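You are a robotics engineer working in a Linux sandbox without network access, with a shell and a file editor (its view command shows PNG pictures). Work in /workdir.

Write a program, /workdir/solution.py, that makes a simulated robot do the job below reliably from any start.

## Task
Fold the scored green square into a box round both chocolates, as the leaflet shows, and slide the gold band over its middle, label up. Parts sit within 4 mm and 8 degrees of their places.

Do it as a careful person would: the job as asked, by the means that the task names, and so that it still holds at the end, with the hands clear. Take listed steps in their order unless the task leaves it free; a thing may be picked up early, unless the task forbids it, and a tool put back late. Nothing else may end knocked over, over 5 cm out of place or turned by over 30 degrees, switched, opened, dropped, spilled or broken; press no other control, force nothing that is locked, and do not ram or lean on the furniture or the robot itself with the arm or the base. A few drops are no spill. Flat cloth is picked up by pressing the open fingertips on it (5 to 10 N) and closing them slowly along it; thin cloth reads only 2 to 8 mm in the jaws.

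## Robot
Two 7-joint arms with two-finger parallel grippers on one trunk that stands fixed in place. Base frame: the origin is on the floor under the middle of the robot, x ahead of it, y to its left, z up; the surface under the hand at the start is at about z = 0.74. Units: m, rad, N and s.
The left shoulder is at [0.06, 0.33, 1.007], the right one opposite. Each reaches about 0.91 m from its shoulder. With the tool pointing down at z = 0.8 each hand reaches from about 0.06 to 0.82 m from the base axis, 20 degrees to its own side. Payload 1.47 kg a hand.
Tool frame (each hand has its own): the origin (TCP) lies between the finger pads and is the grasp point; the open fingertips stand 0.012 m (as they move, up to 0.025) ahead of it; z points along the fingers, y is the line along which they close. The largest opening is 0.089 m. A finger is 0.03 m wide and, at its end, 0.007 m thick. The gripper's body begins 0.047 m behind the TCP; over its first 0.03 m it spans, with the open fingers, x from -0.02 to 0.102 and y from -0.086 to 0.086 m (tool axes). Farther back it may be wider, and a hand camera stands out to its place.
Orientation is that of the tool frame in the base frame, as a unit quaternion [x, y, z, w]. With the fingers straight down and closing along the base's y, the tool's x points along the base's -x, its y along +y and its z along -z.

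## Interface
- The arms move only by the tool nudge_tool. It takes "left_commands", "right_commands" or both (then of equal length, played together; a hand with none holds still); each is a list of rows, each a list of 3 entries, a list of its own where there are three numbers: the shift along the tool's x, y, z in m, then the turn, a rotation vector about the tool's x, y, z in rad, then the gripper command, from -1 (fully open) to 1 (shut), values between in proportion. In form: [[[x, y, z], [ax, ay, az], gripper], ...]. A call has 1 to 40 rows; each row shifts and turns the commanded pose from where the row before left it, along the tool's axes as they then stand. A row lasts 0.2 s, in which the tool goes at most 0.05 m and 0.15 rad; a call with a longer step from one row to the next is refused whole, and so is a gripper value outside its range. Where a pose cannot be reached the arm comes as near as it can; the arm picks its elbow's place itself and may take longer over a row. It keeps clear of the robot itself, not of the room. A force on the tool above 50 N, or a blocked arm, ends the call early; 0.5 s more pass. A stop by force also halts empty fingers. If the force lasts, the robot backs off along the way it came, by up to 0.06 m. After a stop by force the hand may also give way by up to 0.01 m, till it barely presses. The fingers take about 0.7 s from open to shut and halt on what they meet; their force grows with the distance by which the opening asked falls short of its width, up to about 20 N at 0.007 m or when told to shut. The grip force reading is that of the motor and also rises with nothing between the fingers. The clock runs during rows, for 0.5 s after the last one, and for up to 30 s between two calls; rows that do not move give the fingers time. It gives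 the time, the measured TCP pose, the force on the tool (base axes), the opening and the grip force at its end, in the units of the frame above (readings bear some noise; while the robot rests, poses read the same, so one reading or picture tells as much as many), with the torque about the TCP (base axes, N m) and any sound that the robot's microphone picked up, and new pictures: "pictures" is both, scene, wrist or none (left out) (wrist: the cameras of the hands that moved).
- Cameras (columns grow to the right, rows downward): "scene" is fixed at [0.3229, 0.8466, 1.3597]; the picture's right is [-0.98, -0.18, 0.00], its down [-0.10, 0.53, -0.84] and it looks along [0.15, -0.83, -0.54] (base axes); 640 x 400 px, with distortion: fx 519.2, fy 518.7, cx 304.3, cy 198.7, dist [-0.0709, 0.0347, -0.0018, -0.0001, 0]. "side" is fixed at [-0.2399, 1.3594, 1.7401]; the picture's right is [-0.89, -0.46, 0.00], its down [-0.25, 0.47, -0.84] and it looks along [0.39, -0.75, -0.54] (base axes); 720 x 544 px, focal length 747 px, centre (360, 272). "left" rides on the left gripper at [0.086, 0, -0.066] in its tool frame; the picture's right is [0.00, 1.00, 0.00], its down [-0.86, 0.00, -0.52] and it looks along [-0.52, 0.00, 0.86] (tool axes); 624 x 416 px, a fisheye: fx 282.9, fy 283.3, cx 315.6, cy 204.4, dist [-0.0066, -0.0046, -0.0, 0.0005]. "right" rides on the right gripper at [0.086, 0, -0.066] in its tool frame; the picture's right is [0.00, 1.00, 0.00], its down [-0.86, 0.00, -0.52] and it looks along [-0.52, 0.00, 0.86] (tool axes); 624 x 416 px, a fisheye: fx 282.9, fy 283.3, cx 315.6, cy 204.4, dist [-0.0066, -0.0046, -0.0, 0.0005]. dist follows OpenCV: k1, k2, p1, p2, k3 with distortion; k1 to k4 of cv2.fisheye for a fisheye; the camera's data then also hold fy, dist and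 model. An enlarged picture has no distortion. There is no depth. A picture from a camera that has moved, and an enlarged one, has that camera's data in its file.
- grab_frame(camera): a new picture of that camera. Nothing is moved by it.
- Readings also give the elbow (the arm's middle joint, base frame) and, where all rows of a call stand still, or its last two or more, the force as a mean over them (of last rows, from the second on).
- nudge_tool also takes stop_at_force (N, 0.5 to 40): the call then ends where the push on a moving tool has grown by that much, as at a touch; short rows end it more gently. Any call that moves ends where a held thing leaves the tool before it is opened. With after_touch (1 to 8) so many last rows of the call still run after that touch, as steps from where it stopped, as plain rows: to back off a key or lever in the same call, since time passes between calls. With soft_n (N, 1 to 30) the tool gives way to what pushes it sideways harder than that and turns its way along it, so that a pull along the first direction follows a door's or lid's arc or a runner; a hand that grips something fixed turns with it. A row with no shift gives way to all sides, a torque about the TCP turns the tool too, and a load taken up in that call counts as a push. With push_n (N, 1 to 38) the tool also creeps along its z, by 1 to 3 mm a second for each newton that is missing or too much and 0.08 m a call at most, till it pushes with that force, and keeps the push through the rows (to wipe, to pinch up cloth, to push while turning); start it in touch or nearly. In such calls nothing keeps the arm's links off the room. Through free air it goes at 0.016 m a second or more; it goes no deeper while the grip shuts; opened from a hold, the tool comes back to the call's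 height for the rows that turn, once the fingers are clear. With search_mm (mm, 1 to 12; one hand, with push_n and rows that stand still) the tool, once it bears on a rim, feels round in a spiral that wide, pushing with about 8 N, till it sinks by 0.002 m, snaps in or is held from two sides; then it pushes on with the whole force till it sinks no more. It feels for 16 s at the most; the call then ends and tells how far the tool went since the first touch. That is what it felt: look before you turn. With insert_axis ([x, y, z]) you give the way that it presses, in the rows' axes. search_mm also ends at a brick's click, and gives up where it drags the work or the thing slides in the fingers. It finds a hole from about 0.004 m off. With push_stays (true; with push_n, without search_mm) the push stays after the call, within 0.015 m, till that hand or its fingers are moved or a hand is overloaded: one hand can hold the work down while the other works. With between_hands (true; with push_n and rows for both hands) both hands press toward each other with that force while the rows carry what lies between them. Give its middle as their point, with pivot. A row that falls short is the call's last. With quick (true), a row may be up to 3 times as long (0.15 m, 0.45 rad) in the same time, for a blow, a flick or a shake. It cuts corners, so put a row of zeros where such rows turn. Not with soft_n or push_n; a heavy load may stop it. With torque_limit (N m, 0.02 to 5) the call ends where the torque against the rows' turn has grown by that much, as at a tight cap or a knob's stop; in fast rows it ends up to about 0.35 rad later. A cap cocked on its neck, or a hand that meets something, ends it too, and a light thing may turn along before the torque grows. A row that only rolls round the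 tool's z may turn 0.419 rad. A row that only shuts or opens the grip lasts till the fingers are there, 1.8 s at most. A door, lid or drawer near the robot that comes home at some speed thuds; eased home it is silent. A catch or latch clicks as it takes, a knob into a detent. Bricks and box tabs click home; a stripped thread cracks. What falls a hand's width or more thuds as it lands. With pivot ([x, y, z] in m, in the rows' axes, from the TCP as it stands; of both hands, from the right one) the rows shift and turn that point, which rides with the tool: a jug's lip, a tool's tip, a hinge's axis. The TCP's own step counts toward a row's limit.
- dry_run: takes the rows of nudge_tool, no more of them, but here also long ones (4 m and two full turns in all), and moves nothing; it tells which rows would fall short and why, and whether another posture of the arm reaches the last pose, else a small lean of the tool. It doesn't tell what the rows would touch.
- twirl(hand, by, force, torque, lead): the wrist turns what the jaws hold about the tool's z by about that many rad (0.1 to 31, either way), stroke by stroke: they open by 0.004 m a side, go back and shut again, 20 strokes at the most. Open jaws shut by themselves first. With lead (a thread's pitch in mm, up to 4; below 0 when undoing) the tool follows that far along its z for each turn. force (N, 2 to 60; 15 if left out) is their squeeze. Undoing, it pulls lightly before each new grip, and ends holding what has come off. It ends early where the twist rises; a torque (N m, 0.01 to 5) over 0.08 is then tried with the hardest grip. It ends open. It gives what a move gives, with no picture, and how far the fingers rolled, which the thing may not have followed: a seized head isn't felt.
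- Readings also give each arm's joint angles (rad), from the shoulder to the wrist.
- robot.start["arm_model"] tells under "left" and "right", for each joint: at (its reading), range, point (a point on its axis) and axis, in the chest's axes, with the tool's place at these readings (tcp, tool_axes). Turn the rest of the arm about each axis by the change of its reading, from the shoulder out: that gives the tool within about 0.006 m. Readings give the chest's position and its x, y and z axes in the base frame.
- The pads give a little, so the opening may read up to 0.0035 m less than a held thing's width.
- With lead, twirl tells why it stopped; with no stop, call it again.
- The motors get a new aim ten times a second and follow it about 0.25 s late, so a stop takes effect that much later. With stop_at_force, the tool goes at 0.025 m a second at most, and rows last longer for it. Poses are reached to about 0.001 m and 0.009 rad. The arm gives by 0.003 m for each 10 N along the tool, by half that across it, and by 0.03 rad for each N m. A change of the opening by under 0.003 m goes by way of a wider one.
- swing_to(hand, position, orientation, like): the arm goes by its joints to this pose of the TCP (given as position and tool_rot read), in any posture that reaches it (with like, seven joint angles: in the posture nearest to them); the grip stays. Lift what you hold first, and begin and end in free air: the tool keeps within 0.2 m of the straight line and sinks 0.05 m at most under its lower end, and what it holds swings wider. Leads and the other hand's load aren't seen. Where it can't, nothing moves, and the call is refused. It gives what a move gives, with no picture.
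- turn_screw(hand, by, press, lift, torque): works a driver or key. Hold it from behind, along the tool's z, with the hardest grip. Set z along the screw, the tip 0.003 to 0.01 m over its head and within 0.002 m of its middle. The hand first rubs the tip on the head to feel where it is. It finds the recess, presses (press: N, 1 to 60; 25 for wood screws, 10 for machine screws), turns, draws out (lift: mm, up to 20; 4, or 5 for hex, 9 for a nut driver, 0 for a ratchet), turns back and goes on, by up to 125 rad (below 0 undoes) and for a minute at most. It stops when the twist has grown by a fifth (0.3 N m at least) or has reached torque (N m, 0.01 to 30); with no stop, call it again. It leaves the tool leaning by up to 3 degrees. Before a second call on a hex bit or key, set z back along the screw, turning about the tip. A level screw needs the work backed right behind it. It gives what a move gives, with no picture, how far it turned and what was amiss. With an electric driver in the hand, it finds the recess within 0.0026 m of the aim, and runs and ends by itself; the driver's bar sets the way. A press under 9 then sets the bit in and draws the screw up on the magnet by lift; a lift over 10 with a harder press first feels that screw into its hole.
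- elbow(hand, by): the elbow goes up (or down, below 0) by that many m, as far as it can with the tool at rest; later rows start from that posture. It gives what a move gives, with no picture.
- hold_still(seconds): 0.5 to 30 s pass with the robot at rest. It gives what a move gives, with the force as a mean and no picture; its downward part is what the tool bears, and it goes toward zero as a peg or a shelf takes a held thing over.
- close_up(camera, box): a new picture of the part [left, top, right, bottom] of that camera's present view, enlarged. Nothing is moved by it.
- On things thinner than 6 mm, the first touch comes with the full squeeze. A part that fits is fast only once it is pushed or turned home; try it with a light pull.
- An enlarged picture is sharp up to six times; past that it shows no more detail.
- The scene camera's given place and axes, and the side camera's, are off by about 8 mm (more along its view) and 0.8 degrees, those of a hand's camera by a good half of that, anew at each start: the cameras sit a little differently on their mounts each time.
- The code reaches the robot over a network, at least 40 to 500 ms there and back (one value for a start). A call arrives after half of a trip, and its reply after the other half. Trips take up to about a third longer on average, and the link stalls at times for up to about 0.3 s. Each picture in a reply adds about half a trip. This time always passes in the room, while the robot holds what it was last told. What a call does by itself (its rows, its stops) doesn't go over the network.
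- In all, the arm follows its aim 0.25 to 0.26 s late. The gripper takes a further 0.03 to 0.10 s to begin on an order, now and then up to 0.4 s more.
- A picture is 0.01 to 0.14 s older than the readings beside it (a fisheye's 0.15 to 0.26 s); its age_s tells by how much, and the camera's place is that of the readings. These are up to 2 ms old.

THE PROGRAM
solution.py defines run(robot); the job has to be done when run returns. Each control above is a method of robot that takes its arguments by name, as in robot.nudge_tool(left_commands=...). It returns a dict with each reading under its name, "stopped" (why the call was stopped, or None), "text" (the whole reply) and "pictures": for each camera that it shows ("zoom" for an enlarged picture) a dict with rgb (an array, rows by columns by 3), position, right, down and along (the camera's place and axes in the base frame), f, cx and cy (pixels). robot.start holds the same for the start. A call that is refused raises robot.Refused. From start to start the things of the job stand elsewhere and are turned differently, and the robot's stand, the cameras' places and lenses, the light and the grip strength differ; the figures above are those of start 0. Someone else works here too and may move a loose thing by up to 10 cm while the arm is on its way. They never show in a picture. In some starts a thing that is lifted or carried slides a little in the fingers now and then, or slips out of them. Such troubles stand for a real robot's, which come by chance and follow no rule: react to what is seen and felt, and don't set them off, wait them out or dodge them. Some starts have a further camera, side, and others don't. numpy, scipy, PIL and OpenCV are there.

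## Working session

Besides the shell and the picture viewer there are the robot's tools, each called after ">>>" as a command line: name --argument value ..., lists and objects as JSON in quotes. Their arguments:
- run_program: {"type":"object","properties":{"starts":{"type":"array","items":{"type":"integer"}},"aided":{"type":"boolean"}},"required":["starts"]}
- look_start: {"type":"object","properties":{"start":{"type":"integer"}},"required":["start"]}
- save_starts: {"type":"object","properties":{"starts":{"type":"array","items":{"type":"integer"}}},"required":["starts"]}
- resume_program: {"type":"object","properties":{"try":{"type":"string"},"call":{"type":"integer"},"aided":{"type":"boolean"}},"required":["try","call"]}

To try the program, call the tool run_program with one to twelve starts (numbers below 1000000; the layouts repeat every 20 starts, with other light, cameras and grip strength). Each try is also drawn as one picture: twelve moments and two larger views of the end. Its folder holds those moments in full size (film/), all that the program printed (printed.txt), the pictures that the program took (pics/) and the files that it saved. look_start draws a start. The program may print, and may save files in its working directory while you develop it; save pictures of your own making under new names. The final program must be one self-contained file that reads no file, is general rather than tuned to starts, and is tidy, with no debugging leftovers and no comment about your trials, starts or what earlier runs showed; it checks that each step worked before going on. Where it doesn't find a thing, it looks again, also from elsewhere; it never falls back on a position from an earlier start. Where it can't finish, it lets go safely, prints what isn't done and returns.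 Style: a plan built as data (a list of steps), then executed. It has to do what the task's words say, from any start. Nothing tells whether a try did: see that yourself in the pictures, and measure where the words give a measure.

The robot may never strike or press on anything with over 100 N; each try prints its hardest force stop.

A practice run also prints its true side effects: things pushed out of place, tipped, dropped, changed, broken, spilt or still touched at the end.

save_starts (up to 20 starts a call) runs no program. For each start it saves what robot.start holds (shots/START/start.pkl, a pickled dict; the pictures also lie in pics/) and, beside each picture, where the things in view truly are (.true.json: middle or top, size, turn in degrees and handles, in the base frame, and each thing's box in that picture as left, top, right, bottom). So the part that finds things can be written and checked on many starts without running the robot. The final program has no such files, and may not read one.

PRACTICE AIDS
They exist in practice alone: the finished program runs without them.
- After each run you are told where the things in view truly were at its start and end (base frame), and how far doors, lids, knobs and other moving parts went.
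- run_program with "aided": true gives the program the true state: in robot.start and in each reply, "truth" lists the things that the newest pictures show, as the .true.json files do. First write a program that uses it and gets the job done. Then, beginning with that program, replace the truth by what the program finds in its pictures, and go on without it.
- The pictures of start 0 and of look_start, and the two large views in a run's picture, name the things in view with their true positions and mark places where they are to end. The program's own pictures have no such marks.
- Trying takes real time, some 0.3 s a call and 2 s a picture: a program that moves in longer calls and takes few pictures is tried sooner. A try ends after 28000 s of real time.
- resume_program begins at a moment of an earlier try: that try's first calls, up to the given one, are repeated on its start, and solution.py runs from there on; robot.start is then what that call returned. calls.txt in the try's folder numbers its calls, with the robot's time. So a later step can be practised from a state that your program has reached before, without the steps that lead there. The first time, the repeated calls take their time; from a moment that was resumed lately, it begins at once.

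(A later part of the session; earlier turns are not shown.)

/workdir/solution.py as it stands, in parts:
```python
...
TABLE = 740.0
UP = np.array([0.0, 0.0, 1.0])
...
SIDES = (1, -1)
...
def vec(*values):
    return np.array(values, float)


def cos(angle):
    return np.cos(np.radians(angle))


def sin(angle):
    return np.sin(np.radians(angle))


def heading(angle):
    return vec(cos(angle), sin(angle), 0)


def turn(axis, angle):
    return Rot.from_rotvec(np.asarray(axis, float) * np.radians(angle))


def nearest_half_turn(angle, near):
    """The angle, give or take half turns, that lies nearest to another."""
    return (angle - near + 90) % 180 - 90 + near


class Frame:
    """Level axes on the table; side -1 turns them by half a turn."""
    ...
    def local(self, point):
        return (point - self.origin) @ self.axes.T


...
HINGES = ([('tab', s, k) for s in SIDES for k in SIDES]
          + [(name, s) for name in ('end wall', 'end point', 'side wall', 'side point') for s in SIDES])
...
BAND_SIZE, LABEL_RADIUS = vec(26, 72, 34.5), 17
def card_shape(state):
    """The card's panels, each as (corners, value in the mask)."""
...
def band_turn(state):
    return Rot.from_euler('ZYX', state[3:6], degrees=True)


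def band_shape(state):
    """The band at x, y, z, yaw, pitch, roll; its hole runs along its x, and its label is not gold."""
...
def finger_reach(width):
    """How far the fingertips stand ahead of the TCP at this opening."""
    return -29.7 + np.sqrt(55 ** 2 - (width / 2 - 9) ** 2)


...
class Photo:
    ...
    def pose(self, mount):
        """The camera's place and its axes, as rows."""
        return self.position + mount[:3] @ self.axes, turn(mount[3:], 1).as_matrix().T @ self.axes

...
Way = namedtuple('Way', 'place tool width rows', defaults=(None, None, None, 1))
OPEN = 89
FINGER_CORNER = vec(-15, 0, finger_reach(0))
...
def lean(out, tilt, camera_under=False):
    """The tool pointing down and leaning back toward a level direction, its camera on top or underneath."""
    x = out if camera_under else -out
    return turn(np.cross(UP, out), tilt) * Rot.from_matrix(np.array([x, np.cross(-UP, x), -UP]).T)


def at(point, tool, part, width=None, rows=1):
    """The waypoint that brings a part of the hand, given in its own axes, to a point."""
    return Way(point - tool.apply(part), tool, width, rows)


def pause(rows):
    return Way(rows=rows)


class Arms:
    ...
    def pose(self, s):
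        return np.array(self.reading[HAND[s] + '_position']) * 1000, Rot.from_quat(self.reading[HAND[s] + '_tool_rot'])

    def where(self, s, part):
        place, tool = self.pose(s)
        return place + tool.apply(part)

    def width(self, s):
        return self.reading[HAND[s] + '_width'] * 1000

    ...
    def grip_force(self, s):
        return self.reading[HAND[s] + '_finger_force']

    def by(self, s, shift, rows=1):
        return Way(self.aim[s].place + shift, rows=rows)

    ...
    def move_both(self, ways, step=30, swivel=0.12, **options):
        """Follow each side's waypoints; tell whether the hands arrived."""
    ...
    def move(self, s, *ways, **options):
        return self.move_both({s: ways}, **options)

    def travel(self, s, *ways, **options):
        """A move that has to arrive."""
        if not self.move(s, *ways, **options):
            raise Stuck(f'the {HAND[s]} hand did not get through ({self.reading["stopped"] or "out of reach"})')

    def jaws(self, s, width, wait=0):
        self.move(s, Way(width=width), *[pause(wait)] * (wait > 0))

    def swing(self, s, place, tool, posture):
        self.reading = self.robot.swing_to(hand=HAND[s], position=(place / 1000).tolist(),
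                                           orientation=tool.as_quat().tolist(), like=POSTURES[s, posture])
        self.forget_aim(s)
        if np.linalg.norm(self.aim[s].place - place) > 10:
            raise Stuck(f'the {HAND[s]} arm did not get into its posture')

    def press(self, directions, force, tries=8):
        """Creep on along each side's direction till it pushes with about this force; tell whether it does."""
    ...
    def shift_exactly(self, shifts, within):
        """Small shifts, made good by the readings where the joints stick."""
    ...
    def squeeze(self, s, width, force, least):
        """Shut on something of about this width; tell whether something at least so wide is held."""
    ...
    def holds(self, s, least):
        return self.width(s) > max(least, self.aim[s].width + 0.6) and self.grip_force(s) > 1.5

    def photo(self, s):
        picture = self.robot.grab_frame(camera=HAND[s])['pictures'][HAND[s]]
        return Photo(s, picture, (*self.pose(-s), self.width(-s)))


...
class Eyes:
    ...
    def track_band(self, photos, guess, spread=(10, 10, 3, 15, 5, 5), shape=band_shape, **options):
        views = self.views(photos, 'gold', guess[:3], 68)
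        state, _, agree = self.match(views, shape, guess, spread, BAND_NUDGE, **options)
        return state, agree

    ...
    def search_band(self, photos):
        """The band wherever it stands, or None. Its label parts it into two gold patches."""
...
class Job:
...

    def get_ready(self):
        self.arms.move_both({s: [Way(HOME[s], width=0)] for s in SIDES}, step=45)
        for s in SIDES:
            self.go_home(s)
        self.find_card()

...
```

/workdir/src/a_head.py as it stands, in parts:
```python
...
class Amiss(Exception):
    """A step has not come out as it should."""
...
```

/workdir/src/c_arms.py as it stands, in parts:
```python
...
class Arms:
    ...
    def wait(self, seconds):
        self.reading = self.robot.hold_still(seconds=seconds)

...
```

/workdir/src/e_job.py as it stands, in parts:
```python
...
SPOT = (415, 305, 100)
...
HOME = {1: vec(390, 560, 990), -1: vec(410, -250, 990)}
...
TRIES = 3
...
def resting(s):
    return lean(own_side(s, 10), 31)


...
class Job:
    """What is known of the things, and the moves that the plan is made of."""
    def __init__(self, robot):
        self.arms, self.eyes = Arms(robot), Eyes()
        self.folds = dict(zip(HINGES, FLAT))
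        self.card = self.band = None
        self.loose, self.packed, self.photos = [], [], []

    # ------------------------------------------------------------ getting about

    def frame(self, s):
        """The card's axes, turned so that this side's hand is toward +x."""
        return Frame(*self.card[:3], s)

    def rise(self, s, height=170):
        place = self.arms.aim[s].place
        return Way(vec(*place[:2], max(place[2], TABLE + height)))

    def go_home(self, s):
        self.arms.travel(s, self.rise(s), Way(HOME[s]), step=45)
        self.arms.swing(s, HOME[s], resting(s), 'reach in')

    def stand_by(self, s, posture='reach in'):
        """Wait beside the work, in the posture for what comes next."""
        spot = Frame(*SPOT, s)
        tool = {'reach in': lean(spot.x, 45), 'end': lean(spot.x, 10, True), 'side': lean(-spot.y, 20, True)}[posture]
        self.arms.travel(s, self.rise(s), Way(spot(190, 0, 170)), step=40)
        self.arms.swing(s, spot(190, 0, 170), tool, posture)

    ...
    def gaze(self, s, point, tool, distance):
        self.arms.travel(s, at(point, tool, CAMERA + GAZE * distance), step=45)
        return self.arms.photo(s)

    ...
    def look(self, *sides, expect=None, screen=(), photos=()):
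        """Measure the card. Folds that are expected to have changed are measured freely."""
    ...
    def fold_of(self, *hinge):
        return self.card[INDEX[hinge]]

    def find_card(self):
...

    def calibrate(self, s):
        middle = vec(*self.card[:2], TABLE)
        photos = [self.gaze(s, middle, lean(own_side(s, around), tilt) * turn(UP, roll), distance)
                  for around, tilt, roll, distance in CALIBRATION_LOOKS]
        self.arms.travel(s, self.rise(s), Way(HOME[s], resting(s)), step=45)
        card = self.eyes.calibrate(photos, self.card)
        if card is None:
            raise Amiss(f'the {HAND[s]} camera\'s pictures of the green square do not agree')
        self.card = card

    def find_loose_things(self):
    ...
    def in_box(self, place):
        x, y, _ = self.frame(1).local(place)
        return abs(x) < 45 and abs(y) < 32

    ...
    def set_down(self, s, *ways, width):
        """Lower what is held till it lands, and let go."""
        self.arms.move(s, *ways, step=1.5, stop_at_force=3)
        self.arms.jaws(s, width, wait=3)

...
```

```bash
cd /workdir; cat > src/g_close.py <<'EOF'
    # ------------------------------------------------------------ closing the box
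    # Nothing holds the walls but the band, so from here on one hand clamps the long walls.

    def poker(self, s):
        """Waypoints for the lower corner of the shut fingers, on the box's centre line."""
        card = self.frame(s)
        return lambda x, z, tilt: at(card(x, 0, z), lean(card.x, tilt), FINGER_CORNER, 0)

    def crease_end_point(self, s, overfold):
        """Push the end wall up, lay its point on the chocolate and draw it back, which folds it further."""
        arms, tip = self.arms, self.poker(s)
        arms.travel(s, tip(125, 70, 35), tip(118, 3, 35))
        arms.travel(s, tip(72.5, 3, 35), tip(72, 17, 38), tip(69, 30, 40), tip(59, 34, 42), step=5)
        arms.move(s, *[tip(50 + 19 * cos(a), 27.2 + 19 * sin(a), 42) for a in (135, 150, 165, 180, 192)], step=3)
        arms.press({s: -UP}, 2)
        arms.move(s, arms.by(s, self.frame(s).x * overfold), step=2)
        arms.press({s: -UP}, 2)
        arms.wait(6)

    def leave_end_point(self, s):
        tip = self.poker(s)
        self.arms.travel(s, tip(27, 45, 42), tip(35, 65, 42), step=6)
        self.arms.travel(s, tip(110, 90, 45))

    def clamp(self, s, force, sidle):
        """Grip both long walls at this hand's end. Where they still gape, take in one and then the other."""
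        arms, card = self.arms, self.frame(s)

        def tips(x, y, z, yaw=0):
            return at(card(x, y, z), turn(UP, yaw) * lean(card.x, 52), vec(0, 0, finger_reach(64)))
        arms.jaws(s, OPEN)
        arms.travel(s, tips(110, 0, 90), *([tips(70, 7, 28, 14), tips(58, 7, 17, 14)] if sidle else [tips(62, 0, 34)]))
        arms.travel(s, *[tips(45, 7, 16, 14), tips(45, -7, 16, 14), tips(34, -7, 16)] * sidle, tips(33, 0, 19),
                    step=5, swivel=0.06, stop_at_force=12)
        arms.move(s, Way(width=68, rows=3))
        if not arms.squeeze(s, 64.5, force, 62) or arms.width(s) > 67.5:
            raise Amiss('the fingers do not hold the long walls')
        self.clamping.add(s)

    def unclamp(self, s):
        out = self.frame(s).x
        self.clamping.discard(s)
        self.arms.move(s, Way(width=OPEN, rows=5))
        self.arms.travel(s, self.arms.by(s, out * 30 + UP * 20), self.arms.by(s, out * 90 + UP * 70), step=15)

    def close_left_end(self):
        """The left hand folds its end in and holds it there, till the long walls pinch it."""
        arms = self.arms
        for s in SIDES:
            self.stand_by(s)
        self.look(1, -1)
        tip = self.poker(-1)
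        arms.travel(-1, tip(60, 80, 54), tip(27, 30, 54))
        arms.move(-1, tip(26, 21, 54), step=3, stop_at_force=5)
        arms.press({-1: -UP}, 5)
        self.look(-1)
        self.crease_end_point(1, 5.5)
        arms.move(1, arms.by(1, UP * 2), arms.by(1, UP * 2 - self.frame(1).x * 11), step=2)
        arms.press({1: -UP}, 4)
        arms.travel(-1, tip(32, 40, 54), tip(80, 85, 52))
        folded = {('end wall', 1): 95, ('end point', 1): 97, ('tab', 1, 1): 90, ('tab', 1, -1): 90}
        self.look(-1, expect=folded)
        self.clamp(-1, 8.5, sidle=True)
        self.leave_end_point(1)
        folded |= {('end point', 1): 65} | {('side wall', k): 91.5 for k in SIDES} | {('tab', -1, k): 90 for k in SIDES}
        self.folds['end point', 1] = 65
        self.look(1, -1, expect=folded)
        if self.fold_of('end wall', 1) < 88 or min(self.fold_of('side wall', k) for k in SIDES) < 85:
            raise Amiss('the long walls do not hold the left end in')
        self.folds |= folded

    def close_right_end(self):
        """The left hand takes the clamp over, lightly, so that the right end can still be pushed in."""
        arms = self.arms
        if 1 not in self.clamping:
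            self.clamp(1, 6, sidle=False)
        if -1 in self.clamping:
            self.unclamp(-1)
        self.look(-1)
        self.crease_end_point(-1, 1)
        self.leave_end_point(-1)
        tip, folded = self.poker(-1), {('end wall', -1): 95}
        self.folds |= {('end point', -1): 65, ('end wall', -1): 83}
        arms.travel(-1, tip(110, 7, 35))
        arms.travel(-1, tip(73, 7, 35), step=5)
        for force in (5, 7, 9, 11):
            arms.press({-1: -self.frame(-1).x}, force)
            self.look(1, -1, expect=folded)
            if self.fold_of('end wall', -1) > 93:
                break
        arms.jaws(1, arms.aim[1].width - 3.2, wait=3)
        arms.travel(-1, tip(110, 20, 35), tip(110, 90, 45))
        self.look(1, -1, expect=folded)
        if self.fold_of('end wall', -1) < 88:
            arms.jaws(1, arms.aim[1].width + 3.2, wait=3)
            raise Amiss('the right end does not stay in')
        self.folds |= folded

    def fold_long_points(self):
        """One finger lays the first point down and the other brings the second over it; both then press."""
        arms, card = self.arms, self.frame(-1)

        def fingers(first, second, z, rows=1):
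            part = vec(FINGER_CORNER[0], 0, finger_reach(second - first))
            return at(card(15, (first + second) / 2, z), lean(card.x, 55), part, second - first, rows)
        arms.jaws(-1, 85)
        arms.travel(-1, fingers(-42, 43, 95), fingers(-42, 43, 47))
        arms.travel(-1, fingers(-28, 57, 48), fingers(-18, 67, 45), fingers(-12, 73, 41), fingers(-10, 75, 39), step=4)
        arms.move(-1, fingers(-10, 21, 39, 12), pause(3))
        arms.move(-1, fingers(-10, 21, 28.5), step=2, stop_at_force=12)
        arms.press({-1: -UP}, 8)
        arms.wait(10)
        arms.travel(-1, fingers(-10, 21, 45), step=3)
        arms.travel(-1, fingers(-10, 21, 80), at(card(110, 0, 90), lean(card.x, 45), FINGER_CORNER))
        folded = {('side point', 1): 57, ('side point', -1): 47}
        self.look(1, -1, expect=folded)
        if min(self.fold_of(*hinge) for hinge in folded) < 33:
            raise Amiss('the long points do not stay over')
        self.folds |= folded

    # ------------------------------------------------------------ the band

    def see_band(self, photos):
        band, agree = self.eyes.track_band(photos, self.band)
        if agree < 0.75:
            raise Amiss('the band is no longer where it was seen, label up')
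        self.band = band

    def carry_band(self, goal, out):
        """Take the band from above and stand it at the goal, with its hole along out."""
        arms, part = self.arms, vec(0, 0, finger_reach(BAND_SIZE[1]) - 6)

        def over_band():
            return lean(heading(nearest_half_turn(self.band[3], 130 if self.band[0] > 500 else 100)), 0, True)
        self.go_home(-1)
        arms.jaws(-1, OPEN)
        arms.swing(-1, vec(430, -100, 950), over_band(), 'down')
        photos = [self.gaze(-1, self.band[:3], arms.aim[-1].tool, 230)]
        self.see_band(photos)
        tool = over_band()
        arms.travel(-1, at(self.band[:3] + UP * 70, tool, part), at(self.band[:3] + UP * 45, tool, part), step=20)
        self.see_band(photos + [arms.photo(-1)])
        arms.travel(-1, at(self.band[:3], over_band(), part), step=3, stop_at_force=5)
        if not arms.squeeze(-1, BAND_SIZE[1], 14, 67):
            raise Amiss('the fingers missed the band')
        tool = lean(out, 0)
        arms.travel(-1, arms.by(-1, UP * 60), step=20)
        arms.travel(-1, at(goal + out * 15 + UP * 80, tool, part), at(goal + UP * 32, tool, part), step=20)
        if not arms.holds(-1, 67):
            raise Amiss('the band slipped out of the fingers')
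        self.set_down(-1, at(goal + UP * (BAND_SIZE[2] / 2 - 1), tool, part), width=OPEN)
        self.band = vec(*arms.where(-1, part), np.degrees(np.arctan2(out[1], out[0])), 0, 0)
        arms.travel(-1, arms.by(-1, UP * 40), at(goal + out * 30 + UP * 90, lean(out, 20), part))

    def band_on_box(self):
        """Measure the band where the box shows through it; give its middle in the right hand's axes of the box."""
        def shape(state):
            faces = band_shape(state)
            return faces[:-1] + [(panel, 0) for panel, _ in card_shape(self.card)] + [faces[0], faces[-1]]
        photos = self.look(1, -1, screen=band_shape(self.band))
        band, agree = self.eyes.track_band(photos, self.band, (4, 4, 1, 4, 1, 1), shape)
        if agree < 0.6:
            raise Amiss('the band is not round the box, label up')
        self.band = band
        return self.frame(-1).local(band[:3])

    def grip_band(self):
        """Take the standing band by its sides, leaning away from the box; give how it sits in the hand."""
        arms, part = self.arms, vec(0, 0, finger_reach(BAND_SIZE[1]))
        out = heading(nearest_half_turn(self.band[3], self.card[2] + 180))
        middle, tool = self.band[:3] + out * 2 + UP * 0.7, lean(out, 55)
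        arms.travel(-1, at(middle + out * 50 + UP * 42, tool, part, OPEN))
        arms.travel(-1, at(middle, tool, part), step=5, stop_at_force=8)
        if not arms.squeeze(-1, BAND_SIZE[1], 17, 67):
            raise Amiss('the fingers missed the band')
        place, tool = arms.pose(-1)
        return tool.inv().apply(self.band[:3] - place) * (1, 0, 1)

    def slide_band(self):
        """Lift the box a little and pass the band over it, skewed at first so that it meets one point at a time."""
        arms, card = self.arms, self.frame(-1)
        if np.linalg.norm(card.local(self.band[:3])[:2] - (135, 0)) > 25 or abs(nearest_half_turn(self.band[3] - self.card[2], 0)) > 15:
            self.carry_band(card(135, 0, 0), card.x)
        photos = [self.gaze(-1, self.band[:3], lean(card.x, tilt), 210) for tilt in (20, 55)]
        self.see_band(photos)
        part = self.grip_band()
        arms.travel(-1, arms.by(-1, UP * 8), step=4)
        arms.travel(-1, at(card(90, 0, 26), lean(card.x, 55), part), step=15)
        photos = self.look(1, -1)
        self.band = vec(*arms.where(-1, part), self.card[2], 0, 0)
        band, agree = self.eyes.track_band(photos[1:], self.band, (2, 2, 1, 1, 3, 0))
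        if agree < 0.7 or not arms.holds(-1, 67):
            raise Amiss('the band slipped in the fingers')
        place, tool = arms.pose(-1)
        part, card = tool.inv().apply(band[:3] - place) * (1, 0, 1), self.frame(-1)
        level = band_turn(vec(0, 0, 0, band[3], 0, 0)) * band_turn(band).inv() if abs(band[4]) > 4 else Rot.identity()

        def along(x, lift=0):
            tool = turn(UP, np.interp(x, [20, 35], [0, -7])) * level * lean(card.x, 55)
            return at(card(x, 0, BAND_SIZE[2] / 2 + lift), tool, part)
        arms.travel(-1, along(68, 8), along(66, 2), step=10)
        arms.press({-1: -UP}, 2)
        lift = arms.aim[-1].place[2] - along(66).place[2]
        arms.shift_exactly({1: UP * 2.5}, 0.4)
        self.card[3] = 2.5
        if not arms.move(-1, *[along(x, lift) for x in (52, 42, 35, 28, 20, 0)], step=3, stop_at_force=16):
            arms.move(-1, along(42, lift), along(135, lift), step=4)
            arms.shift_exactly({1: -UP * 2.5}, 0.4)
            self.card[3] = 0
            raise Amiss('the band catches on the box')
        arms.shift_exactly({1: -UP * 1.8}, 0.4)
        self.card[3] = 1
        self.folds |= {(name, s): angle for name, angle in (('side point', 85), ('end point', 83)) for s in SIDES}
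        self.band = vec(*arms.where(-1, part), self.card[2], 0, 0)
        self.centre_band()

    def centre_band(self):
        """With the band in the fingers, bring it to the middle of the box and let it go."""
        for _ in range(TRIES):
            off = self.band_on_box() * (1, 1, 0)
            if np.linalg.norm(off) < 1.2:
                break
            shift = -off @ self.frame(-1).axes
            self.arms.shift_exactly({-1: shift}, 0.5)
            self.band[:3] += shift
        self.arms.move(-1, Way(width=OPEN, rows=4))
        self.arms.travel(-1, self.arms.by(-1, self.frame(-1).x * 80 + UP * 70), step=15)

    def free_the_box(self):
        for _ in range(TRIES):
            if np.linalg.norm(self.band_on_box()[:2]) < 3:
                self.unclamp(1)
                return
            self.grip_band()
            self.centre_band()
        raise Amiss('the band does not stay on the middle of the box')

    def square_the_ends(self):
        """Press both end points down, push them home under the long points and ease the walls back upright."""
        arms, tips = self.arms, {s: self.poker(s) for s in SIDES}
        out = {s: self.frame(s).x for s in SIDES}
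        arms.move_both({s: [tips[s](70, 80, 42), tips[s](38, 45, 42)] for s in SIDES})
        arms.move_both({s: [tips[s](38, 28.5, 42)] for s in SIDES}, step=4, stop_at_force=8)
        arms.press({s: -UP for s in SIDES}, 2.5)
        arms.move_both({s: [arms.by(s, -out[s] * 4), pause(2)] for s in SIDES}, step=1.5)
        arms.shift_exactly({s: out[s] * 1.5 for s in SIDES}, 0.4)
        arms.move_both({s: [arms.by(s, UP * 12)] for s in SIDES}, step=3)
        arms.move_both({s: [tips[s](110, 90, 45)] for s in SIDES})

    def finish(self):
        self.band_on_box()
        self.square_the_ends()
        self.folds |= {('end wall', s): 92.5 for s in SIDES} | {('end point', s): 85 for s in SIDES}
        off = np.linalg.norm(self.band_on_box()[:2])
        walls = [self.fold_of(kind, s) for kind in ('end wall', 'side wall') for s in SIDES]
        if not all(86 < wall < 96 for wall in walls):
            raise Amiss('the walls do not stand square')
        if off > 4:
            raise Amiss('the band is off the middle of the box')
        for s in SIDES:
            self.arms.travel(s, self.rise(s), Way(Frame(*SPOT, s)(190, 0, 190)))

    # ------------------------------------------------------------ after a mishap

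    def let_go(self, s):
        """Stand down whatever the hand holds, free the box, and draw back."""
        arms = self.arms
        if s in self.clamping:
            self.unclamp(s)
        elif arms.holds(s, 30):
            height = arms.pose(s)[0][2] - TABLE
            if height > 60 and np.linalg.norm(arms.pose(s)[0][:2] - SPOT[:2]) < 170:
                arms.move(s, Way(Frame(*SPOT, s)(190, 0, height)))
            arms.move(s, arms.by(s, -UP * max(height - 40, 0)), step=4, stop_at_force=3)
            self.set_down(s, arms.by(s, UP * (TABLE + 18 - arms.aim[s].place[2])), width=min(arms.width(s) + 15, OPEN))
        place, tool = arms.pose(s)
        if place[2] < TABLE + 110:
            back = -tool.apply(UP)
            arms.move(s, arms.by(s, UP * 8 + back * 25), arms.by(s, UP * 60 + back * 80), step=12)

    def start_afresh(self):
        """Both hands let go, and everything is looked for anew."""
        for s in SIDES:
            self.let_go(s)
        self.find_card()
        if self.band is not None:
            self.find_loose_things()

    def free_right_hand(self):
        """The left hand keeps the box shut."""
        if self.clamping != {-1}:
            self.let_go(-1)
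        else:
            self.let_go(1)

    def find_band_again(self):
        """The left hand keeps the box shut, while the right one looks for the band."""
        self.let_go(-1)
        self.go_home(-1)
        self.photos = [self.gaze(-1, vec(x, y, TABLE), resting(-1), 330) for x, y in ((400, -250), (470, -50), (420, 130))]
        band = self.eyes.search_band(self.photos)
        if band is None:
            raise Amiss('the gold band is not in sight, label up')
        self.band = band

    def carry_on(self):
        """Nothing needs undoing."""

EOF
cat > src/h_plan.py <<'EOF'

# ---------------------------------------------------------------- the plan

Step = namedtuple('Step', 'name action arguments remedy')
PLAN = [
    Step('find the green square', Job.get_ready, (), Job.carry_on),
    Step('true the right camera', Job.calibrate, (-1,), Job.start_afresh),
    Step('true the left camera', Job.calibrate, (1,), Job.start_afresh),
    Step('find the chocolates and the band', Job.find_loose_things, (), Job.start_afresh),
    Step('clear the work place', Job.clear_work_place, (), Job.start_afresh),
    Step('bring the card to the work place', Job.bring_card, (), Job.start_afresh),
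    Step('fold the left tabs', Job.fold_tabs, (1,), Job.start_afresh),
    Step('fold the right tabs', Job.fold_tabs, (-1,), Job.start_afresh),
    Step('raise the right short wall', Job.raise_end_wall, (-1,), Job.start_afresh),
    Step('raise the left short wall', Job.raise_end_wall, (1,), Job.start_afresh),
    Step('raise the far long wall', Job.raise_side_wall, (1,), Job.start_afresh),
    Step('raise the near long wall', Job.raise_side_wall, (-1,), Job.start_afresh),
    Step('lay in the first chocolate', Job.pack_chocolate, (-1,), Job.start_afresh),
    Step('lay in the second chocolate', Job.pack_chocolate, (1,), Job.start_afresh),
    Step('fold in the left short point', Job.close_left_end, (), Job.start_afresh),
    Step('fold in the right short point', Job.close_right_end, (), Job.free_right_hand),
    Step('fold over the long points', Job.fold_long_points, (), Job.free_right_hand),
    Step('slide the band on', Job.slide_band, (), Job.find_band_again),
    Step('let go of the box', Job.free_the_box, (), Job.free_right_hand),
    Step('square the ends and check the box', Job.finish, (), Job.carry_on),
]


def attempt(job, step):
    """Do a step, with its remedy before each new try; tell whether it worked."""
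    for number in range(TRIES + 1):
        try:
            if number:
                step.remedy(job)
            step.action(job, *step.arguments)
            return True
        except (Amiss, job.arms.robot.Refused) as trouble:
            print(f'{step.name}: {trouble}')
    return False


def run(robot):
    job = Job(robot)
    for number, step in enumerate(PLAN):
        if not attempt(job, step):
            for s in (-1, 1):
                try:
                    job.let_go(s)
                except (Amiss, robot.Refused) as trouble:
                    print(f'letting go: {trouble}')
            print('Not done:', '; '.join(rest.name for rest in PLAN[number:]))
            return
    print('The box is folded round both chocolates, with the band on its middle.')
EOF
python3 - <<'EOF'
s=open('/workdir/src/e_job.py').read()
s=s.replace("""        self.loose, self.packed, self.photos = [], [], []
""","""        self.loose, self.packed, self.photos = [], [], []
        self.clamping = set()
""").replace("""    def calibrate(self, s):""","""    def get_ready(self):
        self.arms.move_both({s: [Way(HOME[s], width=0)] for s in SIDES}, step=45)
        self.find_card()

    def calibrate(self, s):""")
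open('/workdir/src/e_job.py','w').write(s)
EOF
cat > dev/dbg.py <<'EOF'

# ---- debug wrapper (development only)
import pickle, time, traceback, sys
np.set_printoptions(precision=1, suppress=True, linewidth=200)
LOG = []
def log(*a): LOG.append(' '.join(str(x) for x in a))
class Spy:
    def __init__(s, robot): s.robot, s.start, s.Refused, s.n, s.T, s.choc, s.t = robot, robot.start, robot.Refused, 0, {}, [], 0
    def __getattr__(s, k):
        def f(**kw):
            s.n += 1; r = getattr(s.robot, k)(**kw); s.t = r.get('t', s.t)
            t = r.get('truth')
            if t:
                t = t['things'] if isinstance(t, dict) else t
                s.T.update({x['name'].replace('scored green square ', ''): x for x in t})
                s.choc = [np.array(x['centre']) * 1000 for x in t if 'choc' in x['name']]
            if r.get('stopped'): log('    stop', s.n, caller(), r['stopped'][:70])
            return r
        return f
def caller():
    return '<'.join(f.name for f in traceback.extract_stack()[::-1] if f.name not in ('f', 'caller', 'move', 'move_both', 'travel', 'w', '<lambda>', 'wrapped'))[:48]
def true_card(spy, yaw):
    c = spy.T.get('scored green square')
    if not c: return None
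    flip = 1 if cos(c['yaw'] - yaw) > 0 else -1
    E, S = {flip: 'right', -flip: 'left'}, {flip: 'back', -flip: 'front'}
    nm = lambda h: f'{E[h[1]]} {S[h[2]]} tab' if h[0] == 'tab' else (E if h[0][0] == 'e' else S)[h[1]] + ' ' + h[0].split()[1]
    return np.array([c['centre'][0] * 1000, c['centre'][1] * 1000, nearest_half_turn(c['yaw'], yaw), 0] + [spy.T.get(nm(h), {}).get('now', np.nan) for h in HINGES])
def fmt(x): return ' '.join('%3.0f' % v + (' |' if i in (3, 5, 7, 9) else '') for i, v in enumerate(x[4:]))
def hook(cls, name, after):
    old = getattr(cls, name)
    def w(self, *a, **k):
        r = old(self, *a, **k); after(self, r, *a, **k); return r
    setattr(cls, name, w)
def after_look(j, r, *a, **k):
    t = true_card(SPY, j.card[2]); F = np.round([j.arms.force(s) for s in SIDES]).astype(int).tolist()
    log(f'  {SPY.n:3d} {caller()[11:].replace("look<", "")[:22]:22s} {fmt(j.card)} @{j.card[:3]} F{F}'.replace(', ', ','))
    if t is not None: log(f'      {"true":22s} {fmt(t)} d{j.card[:3] - t[:3]}', 'choc', [j.frame(1).local(c)[:2].round().astype(int).tolist() for c in SPY.choc if j.in_box(c)])
def after_choc(e, r, *a, **k):
    if 'search' in caller(): return
    log('    choc', r[0], '%.2f' % r[1], 'err', min((r[0] - c for c in SPY.choc), key=np.linalg.norm) if SPY.choc else '')
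def after_band(e, r, *a, **k):
    if 'search' in caller(): return
    b = SPY.T.get('gold paper band')
    log('    band', r[0], '%.2f' % r[1], *(('err', r[0][:3] - np.array(b['centre']) * 1000, '%.1f' % nearest_half_turn(r[0][3] - b['yaw'], 0), 'tilt', b['tilt']) if b else ()))
hook(Job, 'look', after_look); hook(Eyes, 'track_chocolate', after_choc); hook(Eyes, 'track_band', after_band)
hook(Arms, 'squeeze', lambda a, r, s, *x: log('    squeeze', s, r, 'ask %.1f w %.1f f %.1f' % (a.aim[s].width, a.width(s), a.grip_force(s))))
hook(Job, 'calibrate', lambda j, r, s: log('    mount', s, j.eyes.mount[s].round(2).tolist(), j.card[:3]))
hook(Job, 'find_loose_things', lambda j, r: log('    loose', j.loose, j.band))
hook(Job, 'band_on_box', lambda j, r: log('    band on box', r))
hook(Arms, 'shift_exactly', lambda a, r, *x: log('    shifted', [a.pose(s)[0] for s in x[0]]))
hook(Arms, 'press', lambda a, r, d, f, *x: r or log('    PRESS short', caller(), f, [a.force(s) for s in d]))
_attempt, _run, _print = attempt, run, print
def print(*a): log('!!', *a); _print(SPY.n, *a)
def attempt(job, step):
    log(f'== {step.name} (call {SPY.n}, {SPY.t:.0f} s)'); return _attempt(job, step)
def run(robot):
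    global SPY
    SPY = Spy(robot)
    try: _run(SPY)
    except Exception: log(traceback.format_exc()); raise
    finally: open('log.txt', 'w').write('\n'.join(LOG) + '\n')
EOF
cat > dev/b.sh <<'EOF'
#!/bin/bash
# b.sh [final]
cd /workdir; if [ "$1" = final ]; then cat src/[a-h]_*.py > solution.py; else cat src/[a-h]_*.py dev/dbg.py "$@" > solution.py; fi; python3 -m py_compile solution.py && echo built; python3 -m pyflakes solution.py 2>/dev/null | head
EOF
chmod +x dev/b.sh; dev/b.sh
```

```text
built
```

>>> run_program --starts '[9]' --aided true

```text
start 9: the program ran to its end; ended at 740 s after 418 calls; force stops 0; side effects: none; picture: runs/029_start9/film.png
truly, at the start (base frame, m): scored green square middle [0.418, 0.191, 0.741], turned 173.0 degrees; gold paper band middle [0.534, 0.031, 0.758], turned 35.0 degrees; round chocolate middle [0.64, -0.218, 0.749], turned -166.0 degrees; round chocolate middle [0.608, -0.099, 0.749], turned -47.0 degrees; swap trimmings board middle [0.439, -0.156, 0.743], turned -89.0 degrees; scored green square back point middle [0.409, 0.118, 0.751], turned to 16.0 degrees (shut 90.0, open 0.0); scored green square left back tab middle [0.468, 0.146, 0.746], turned to 22.0 degrees (shut 90.0, open 0.0); scored green square back wall middle [0.413, 0.145, 0.743], turned to 9.0 degrees (shut 90.0, open 0.0); scored green square left point middle [0.498, 0.181, 0.749], turned to 16.0 degrees (shut 90.0, open 0.0); scored green square left wall middle [0.475, 0.184, 0.743], turned to 8.9 degrees (shut 90.0, open 0.0); scored green square left front tab middle [0.477, 0.223, 0.746], turned to 22.0 degrees (shut 90.0, open 0.0); scored green square right back tab middle [0.358, 0.159, 0.746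], turned to 22.0 degrees (shut 90.0, open 0.0); scored green square front point middle [0.426, 0.263, 0.751], turned to 16.0 degrees (shut 86.0, open 0.0); scored green square front wall middle [0.423, 0.236, 0.743], turned to 9.0 degrees (shut 90.0, open 0.0); scored green square right wall middle [0.36, 0.197, 0.743], turned to 8.9 degrees (shut 90.0, open 0.0); scored green square right point middle [0.337, 0.2, 0.749], turned to 16.0 degrees (shut 90.0, open 0.0)
truly, at the end (base frame, m): scored green square middle [0.415, 0.304, 0.74], turned 106.0 degrees; gold paper band middle [0.491, 0.1, 0.758], turned -25.0 degrees; round chocolate middle [0.42, 0.283, 0.75], turned -96.0 degrees; round chocolate middle [0.408, 0.326, 0.75], turned -86.0 degrees; scored green square left point middle [0.429, 0.253, 0.772], turned to 64.7 degrees (shut 90.0, open 0.0); scored green square left wall middle [0.429, 0.254, 0.751], turned to 55.7 degrees (shut 90.0, open 0.0); scored green square left front tab middle [0.458, 0.271, 0.754], turned to 76.1 degrees (shut 90.0, open 0.0); scored green square right point middle [0.4, 0.357, 0.772], turned to 63.7 degrees (shut 90.0, open 0.0); scored green square left back tab middle [0.396, 0.253, 0.754], turned to 79.8 degrees (shut 90.0, open 0.0); scored green square right wall middle [0.401, 0.355, 0.751], turned to 55.4 degrees (shut 90.0, open 0.0); scored green square front point middle [0.45, 0.314, 0.78], turned to 47.0 degrees (shut 86.0, open 0.0); scored green square right front tab middle [0.434, 0.356, 0.754], turned to 76.3 degrees (shut 90.0, open 0.0); scored green square right back tab middle [0.372, 0.338, 0.754], turned to 79.0 degrees (shut 90.0, open 0.0); scored green square back point middle [0.384, 0.296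, 0.779], turned to 53.8 degrees (shut 90.0, open 0.0); scored green square front wall middle [0.451, 0.314, 0.753], turned to 67.6 degrees (shut 90.0, open 0.0); scored green square back wall middle [0.38, 0.295, 0.754], turned to 71.9 degrees (shut 90.0, open 0.0)
truly, parts that move: scored green square back point turns from 90 (shut) to 0 (open) degrees: 16 at the start, 0.3 to 92.1 on the way, 53.8 at the end; scored green square left back tab turns from 90 (shut) to 0 (open) degrees: 22 at the start, 22 to 140.6 on the way, 79.8 at the end; scored green square back wall turns from 90 (shut) to 0 (open) degrees: 9 at the start, 0 to 130.9 on the way, 71.9 at the end; scored green square left point turns from 90 (shut) to 0 (open) degrees: 16 at the start, 16 to 110.3 on the way, 64.7 at the end; scored green square left wall turns from 90 (shut) to 0 (open) degrees: 8.9 at the start, 4.1 to 96.3 on the way, 55.7 at the end; scored green square left front tab turns from 90 (shut) to 0 (open) degrees: 22 at the start, 22 to 133.5 on the way, 76.1 at the end; scored green square right back tab turns from 90 (shut) to 0 (open) degrees: 22 at the start, 22 to 140.8 on the way, 79 at the end; scored green square front point turns from 86 (shut) to 0 (open) degrees: 16 at the start, 13.5 to 88.6 on the way, 47 at the end
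408 slide the band on: the right hand did not get through (out of reach)
413 slide the band on: the right hand did not get through (out of reach)
414 slide the band on: the right hand did not get through (out of reach)
415 slide the band on: the right hand did not get through (out of reach)
418 Not done: slide the band on; let go of the box; square the ends and check the box
```

```bash
cd /workdir; ls runs/029_start9; cat runs/029_start9/log.txt | tail -60; wc -l src/*.py
```

```text
calls.txt
film
film.png
log.txt
pics
printed.txt
solution.py
  239 fold_till<raise_side_w  77  81  75  78 |  38  40 |  16  16 |  69  70 |   9   9 @[416.7 304.5 106.7] F[[0,-2,6],[0,1,0]]
      true                    79  76  80  76 |  40  39 |  18  18 |  72  67 |   8  14 d[-0.3  0.5 -0.3] choc []
== lay in the first chocolate (call 242, 429 s)
  248 pack_chocolate<attempt  79  79  80  79 |  37  40 |  16  16 |  72  71 |   6   8 @[416. 303. 107.] F[[1,0,0],[0,0,-1]]
      true                    79  76  80  76 |  40  39 |  18  18 |  71  67 |   8  14 d[ 0. -1.  0.] choc []
    choc [ 638.5 -220.2  754.1] 0.93 err [-1.5 -2.2  5.1]
    choc [ 639.5 -219.6  751.7] 0.94 err [-0.5 -1.6  2.7]
    squeeze -1 True ask 36.4 w 39.2 f 8.0
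    choc [436.4 230.5 827.1] 0.87 err [ 0.4 -1.5  4.1]
  263 pack_chocolate<attempt  79  78  78  79 |  38  38 |  16  16 |  71  70 |   7   9 @[416.3 303.1 107.1] F[[0,0,1],[0,-1,0]]
      true                    79  76  80  76 |  40  39 |  18  18 |  71  67 |   8  14 d[ 0.3 -0.9  0.1] choc []
    stop 265 set_down<pack_chocolate<attempt<attempt<run<run< stopped in row 8 (right hand): the force on the tool changed by as muc
  269 pack_chocolate<attempt  79  78  78  78 |  39  40 |  17  17 |  72  70 |   6   9 @[416.3 303.3 107.1] F[[1,0,0],[-1,0,2]]
      true                    79  76  80  76 |  40  39 |  18  18 |  71  67 |   8  14 d[ 0.3 -1.7  0.1] choc [[-20, -1]]
    choc [423.5 279.3 750.4] 0.86 err [ 0.5 -4.7  0.4]
== lay in the second chocolate (call 269, 470 s)
  275 pack_chocolate<attempt  79  80  79  78 |  42  37 |  15  16 |  73  69 |   5   9 @[415.8 305.1 106.9] F[[0,0,-1],[0,0,1]]
      true                    79  76  80  76 |  40  39 |  18  18 |  71  67 |   8  14 d[-0.2  0.1 -0.1] choc [[-22, -1]]
    choc [606.4 -99.  752.3] 0.94 err [-1.6 -0.   3.3]
    choc [607.  -99.3 751. ] 0.95 err [-1.  -0.3  2. ]
    squeeze 1 True ask 36.4 w 38.4 f 4.9
    choc [393.  375.3 826.4] 0.93 err [ 0.  -0.7  4.4]
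  290 pack_chocolate<attempt  79  79  79  77 |  39  38 |  16  16 |  71  69 |   7   9 @[415.8 304.6 106.8] F[[0,1,0],[0,-1,0]]
      true                    79  76  80  76 |  40  39 |  18  18 |  71  67 |   8  14 d[-0.2 -0.4 -0.2] choc [[-22, -1]]
    stop 292 set_down<pack_chocolate<attempt<attempt<run<run< stopped in row 8 (left hand): the force on the tool changed by as much
  296 pack_chocolate<attempt  79  78  79  78 |  41  40 |  17  17 |  72  70 |   6   9 @[415.8 304.5 106.9] F[[0,0,0],[0,0,1]]
      true                    79  76  80  76 |  40  39 |  18  18 |  71  67 |   8  14 d[-0.2 -0.5 -0.1] choc [[-22, -1], [22, 1]]
    choc [408.6 323.9 751.3] 0.89 err [-0.4 -1.1  1.3]
== fold in the left short point (call 296, 518 s)
  304 close_left_end<attempt  80  78  79  78 |  40  39 |  17  17 |  71  68 |   7  12 @[416.1 304.1 107. ] F[[0,2,0],[0,0,0]]
      true                    79  76  80  76 |  40  39 |  18  18 |  71  67 |   8  14 d[ 0.1 -0.9  0. ] choc [[-21, -1], [22, 1]]
  313 close_left_end<attempt  79  78  79  78 |  39  38 |  15  16 |  71  69 |   6  10 @[416.4 303.  106.9] F[[0,-1,0],[-1,0,5]]
      true                    79  76  80  76 |  40  39 |  18  18 |  71  67 |   8  14 d[ 0.4 -2.  -0.1] choc [[-20, -1], [23, 1]]
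  328 close_left_end<attempt  85  93  78  79 |  97  41 |  97  16 |  68  66 |   5   8 @[417.6 302.7 106.5] F[[0,0,4],[0,-1,-1]]
      true                    88  88  80  76 |  96  39 |  97  18 |  68  63 |   8  14 d[ 0.6 -2.3 -0.5] choc [[-20, 1], [24, 1]]
    squeeze -1 True ask 61.6 w 64.5 f 10.6
  339 close_left_end<attempt  90  90  87  88 |  98  38 |  65  17 |  92  93 |   8  12 @[415.5 305.3 105.6] F[[0,0,0],[0,0,0]]
      true                   114 116  91  91 |  96  38 |  64  18 |  92  92 |   8  16 d[-0.5 -0.7  0.6] choc [[-22, 0], [23, 0]]
== fold in the right short point (call 339, 591 s)
    squeeze 1 True ask 62.4 w 64.8 f 6.0
  348 close_right_end<attemp  90  90  90  90 |  95  40 |  65  15 |  94  93 |   4   4 @[413.7 303.3 107.1] F[[0,0,0],[0,1,0]]
      true                   107 102  90  90 |  96  38 |  64  18 |  92  91 |   8  16 d[-1.3 -2.7  2.1] choc [[-21, 0], [24, -2]]
    PRESS short close_right_end<attempt<attempt<run<run<<module> 5 [array([ 0.8, -3.8,  0.5])]
  372 close_right_end<attemp  90  90  90  90 |  97 100 |  65  65 |  92  90 |   6  15 @[414.  305.1 105.4] F[[-2,3,1],[1,-3,2]]
      true                    91  90  91  90 |  96  96 |  64  65 |  91  91 |   8  16 d[-1.  -0.9  0.4] choc [[-22, 0], [23, 0]]
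  378 close_right_end<attemp  90  90  90  90 |  97  98 |  65  65 |  92  91 |   7  13 @[414.5 304.7 105.5] F[[1,0,0],[-1,0,0]]
      true                   109 100 109 100 |  95  96 |  64  65 |  92  91 |   8  16 d[-0.5 -0.3  0.5] choc [[-22, 0], [22, 1]]
== fold over the long points (call 378, 657 s)
  394 fold_long_points<attem  90  90  90  90 |  97  97 |  65  65 |  92  92 |  57  48 @[414.7 305.2 105.4] F[[0,0,0],[1,0,-1]]
      true                   110 109 110 109 |  96  96 |  64  65 |  92  92 |  57  48 d[-0.3  0.2  0.4] choc [[-23, 1], [22, 1]]
== slide the band on (call 394, 692 s)
    band [534.6  30.6 755.9  34.2   2.3  -0.7] 0.91 err [ 0.6 -0.4 -2.1] -0.8 tilt 0
    band [534.7  30.4 756.7  34.    2.3  -1.2] 0.93 err [ 0.7 -0.6 -1.3] -1.0 tilt 0
    squeeze -1 True ask 67.2 w 72.1 f 16.1
!! slide the band on: the right hand did not get through (out of reach)
    stop 410 set_down<let_go<find_band_again<attempt<attempt< stopped in row 8 (right hand): the force on the tool changed by as muc
!! slide the band on: the right hand did not get through (out of reach)
!! slide the band on: the right hand did not get through (out of reach)
!! slide the band on: the right hand did not get through (out of reach)
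!! Not done: slide the band on; let go of the box; square the ends and check the box
   61 src/a_head.py
  202 src/b_vision.py
  157 src/c_arms.py
  138 src/d_eyes.py
  245 src/e_job.py
  117 src/f_fold.py
  308 src/g_close.py
   53 src/h_plan.py
 1281 total
```

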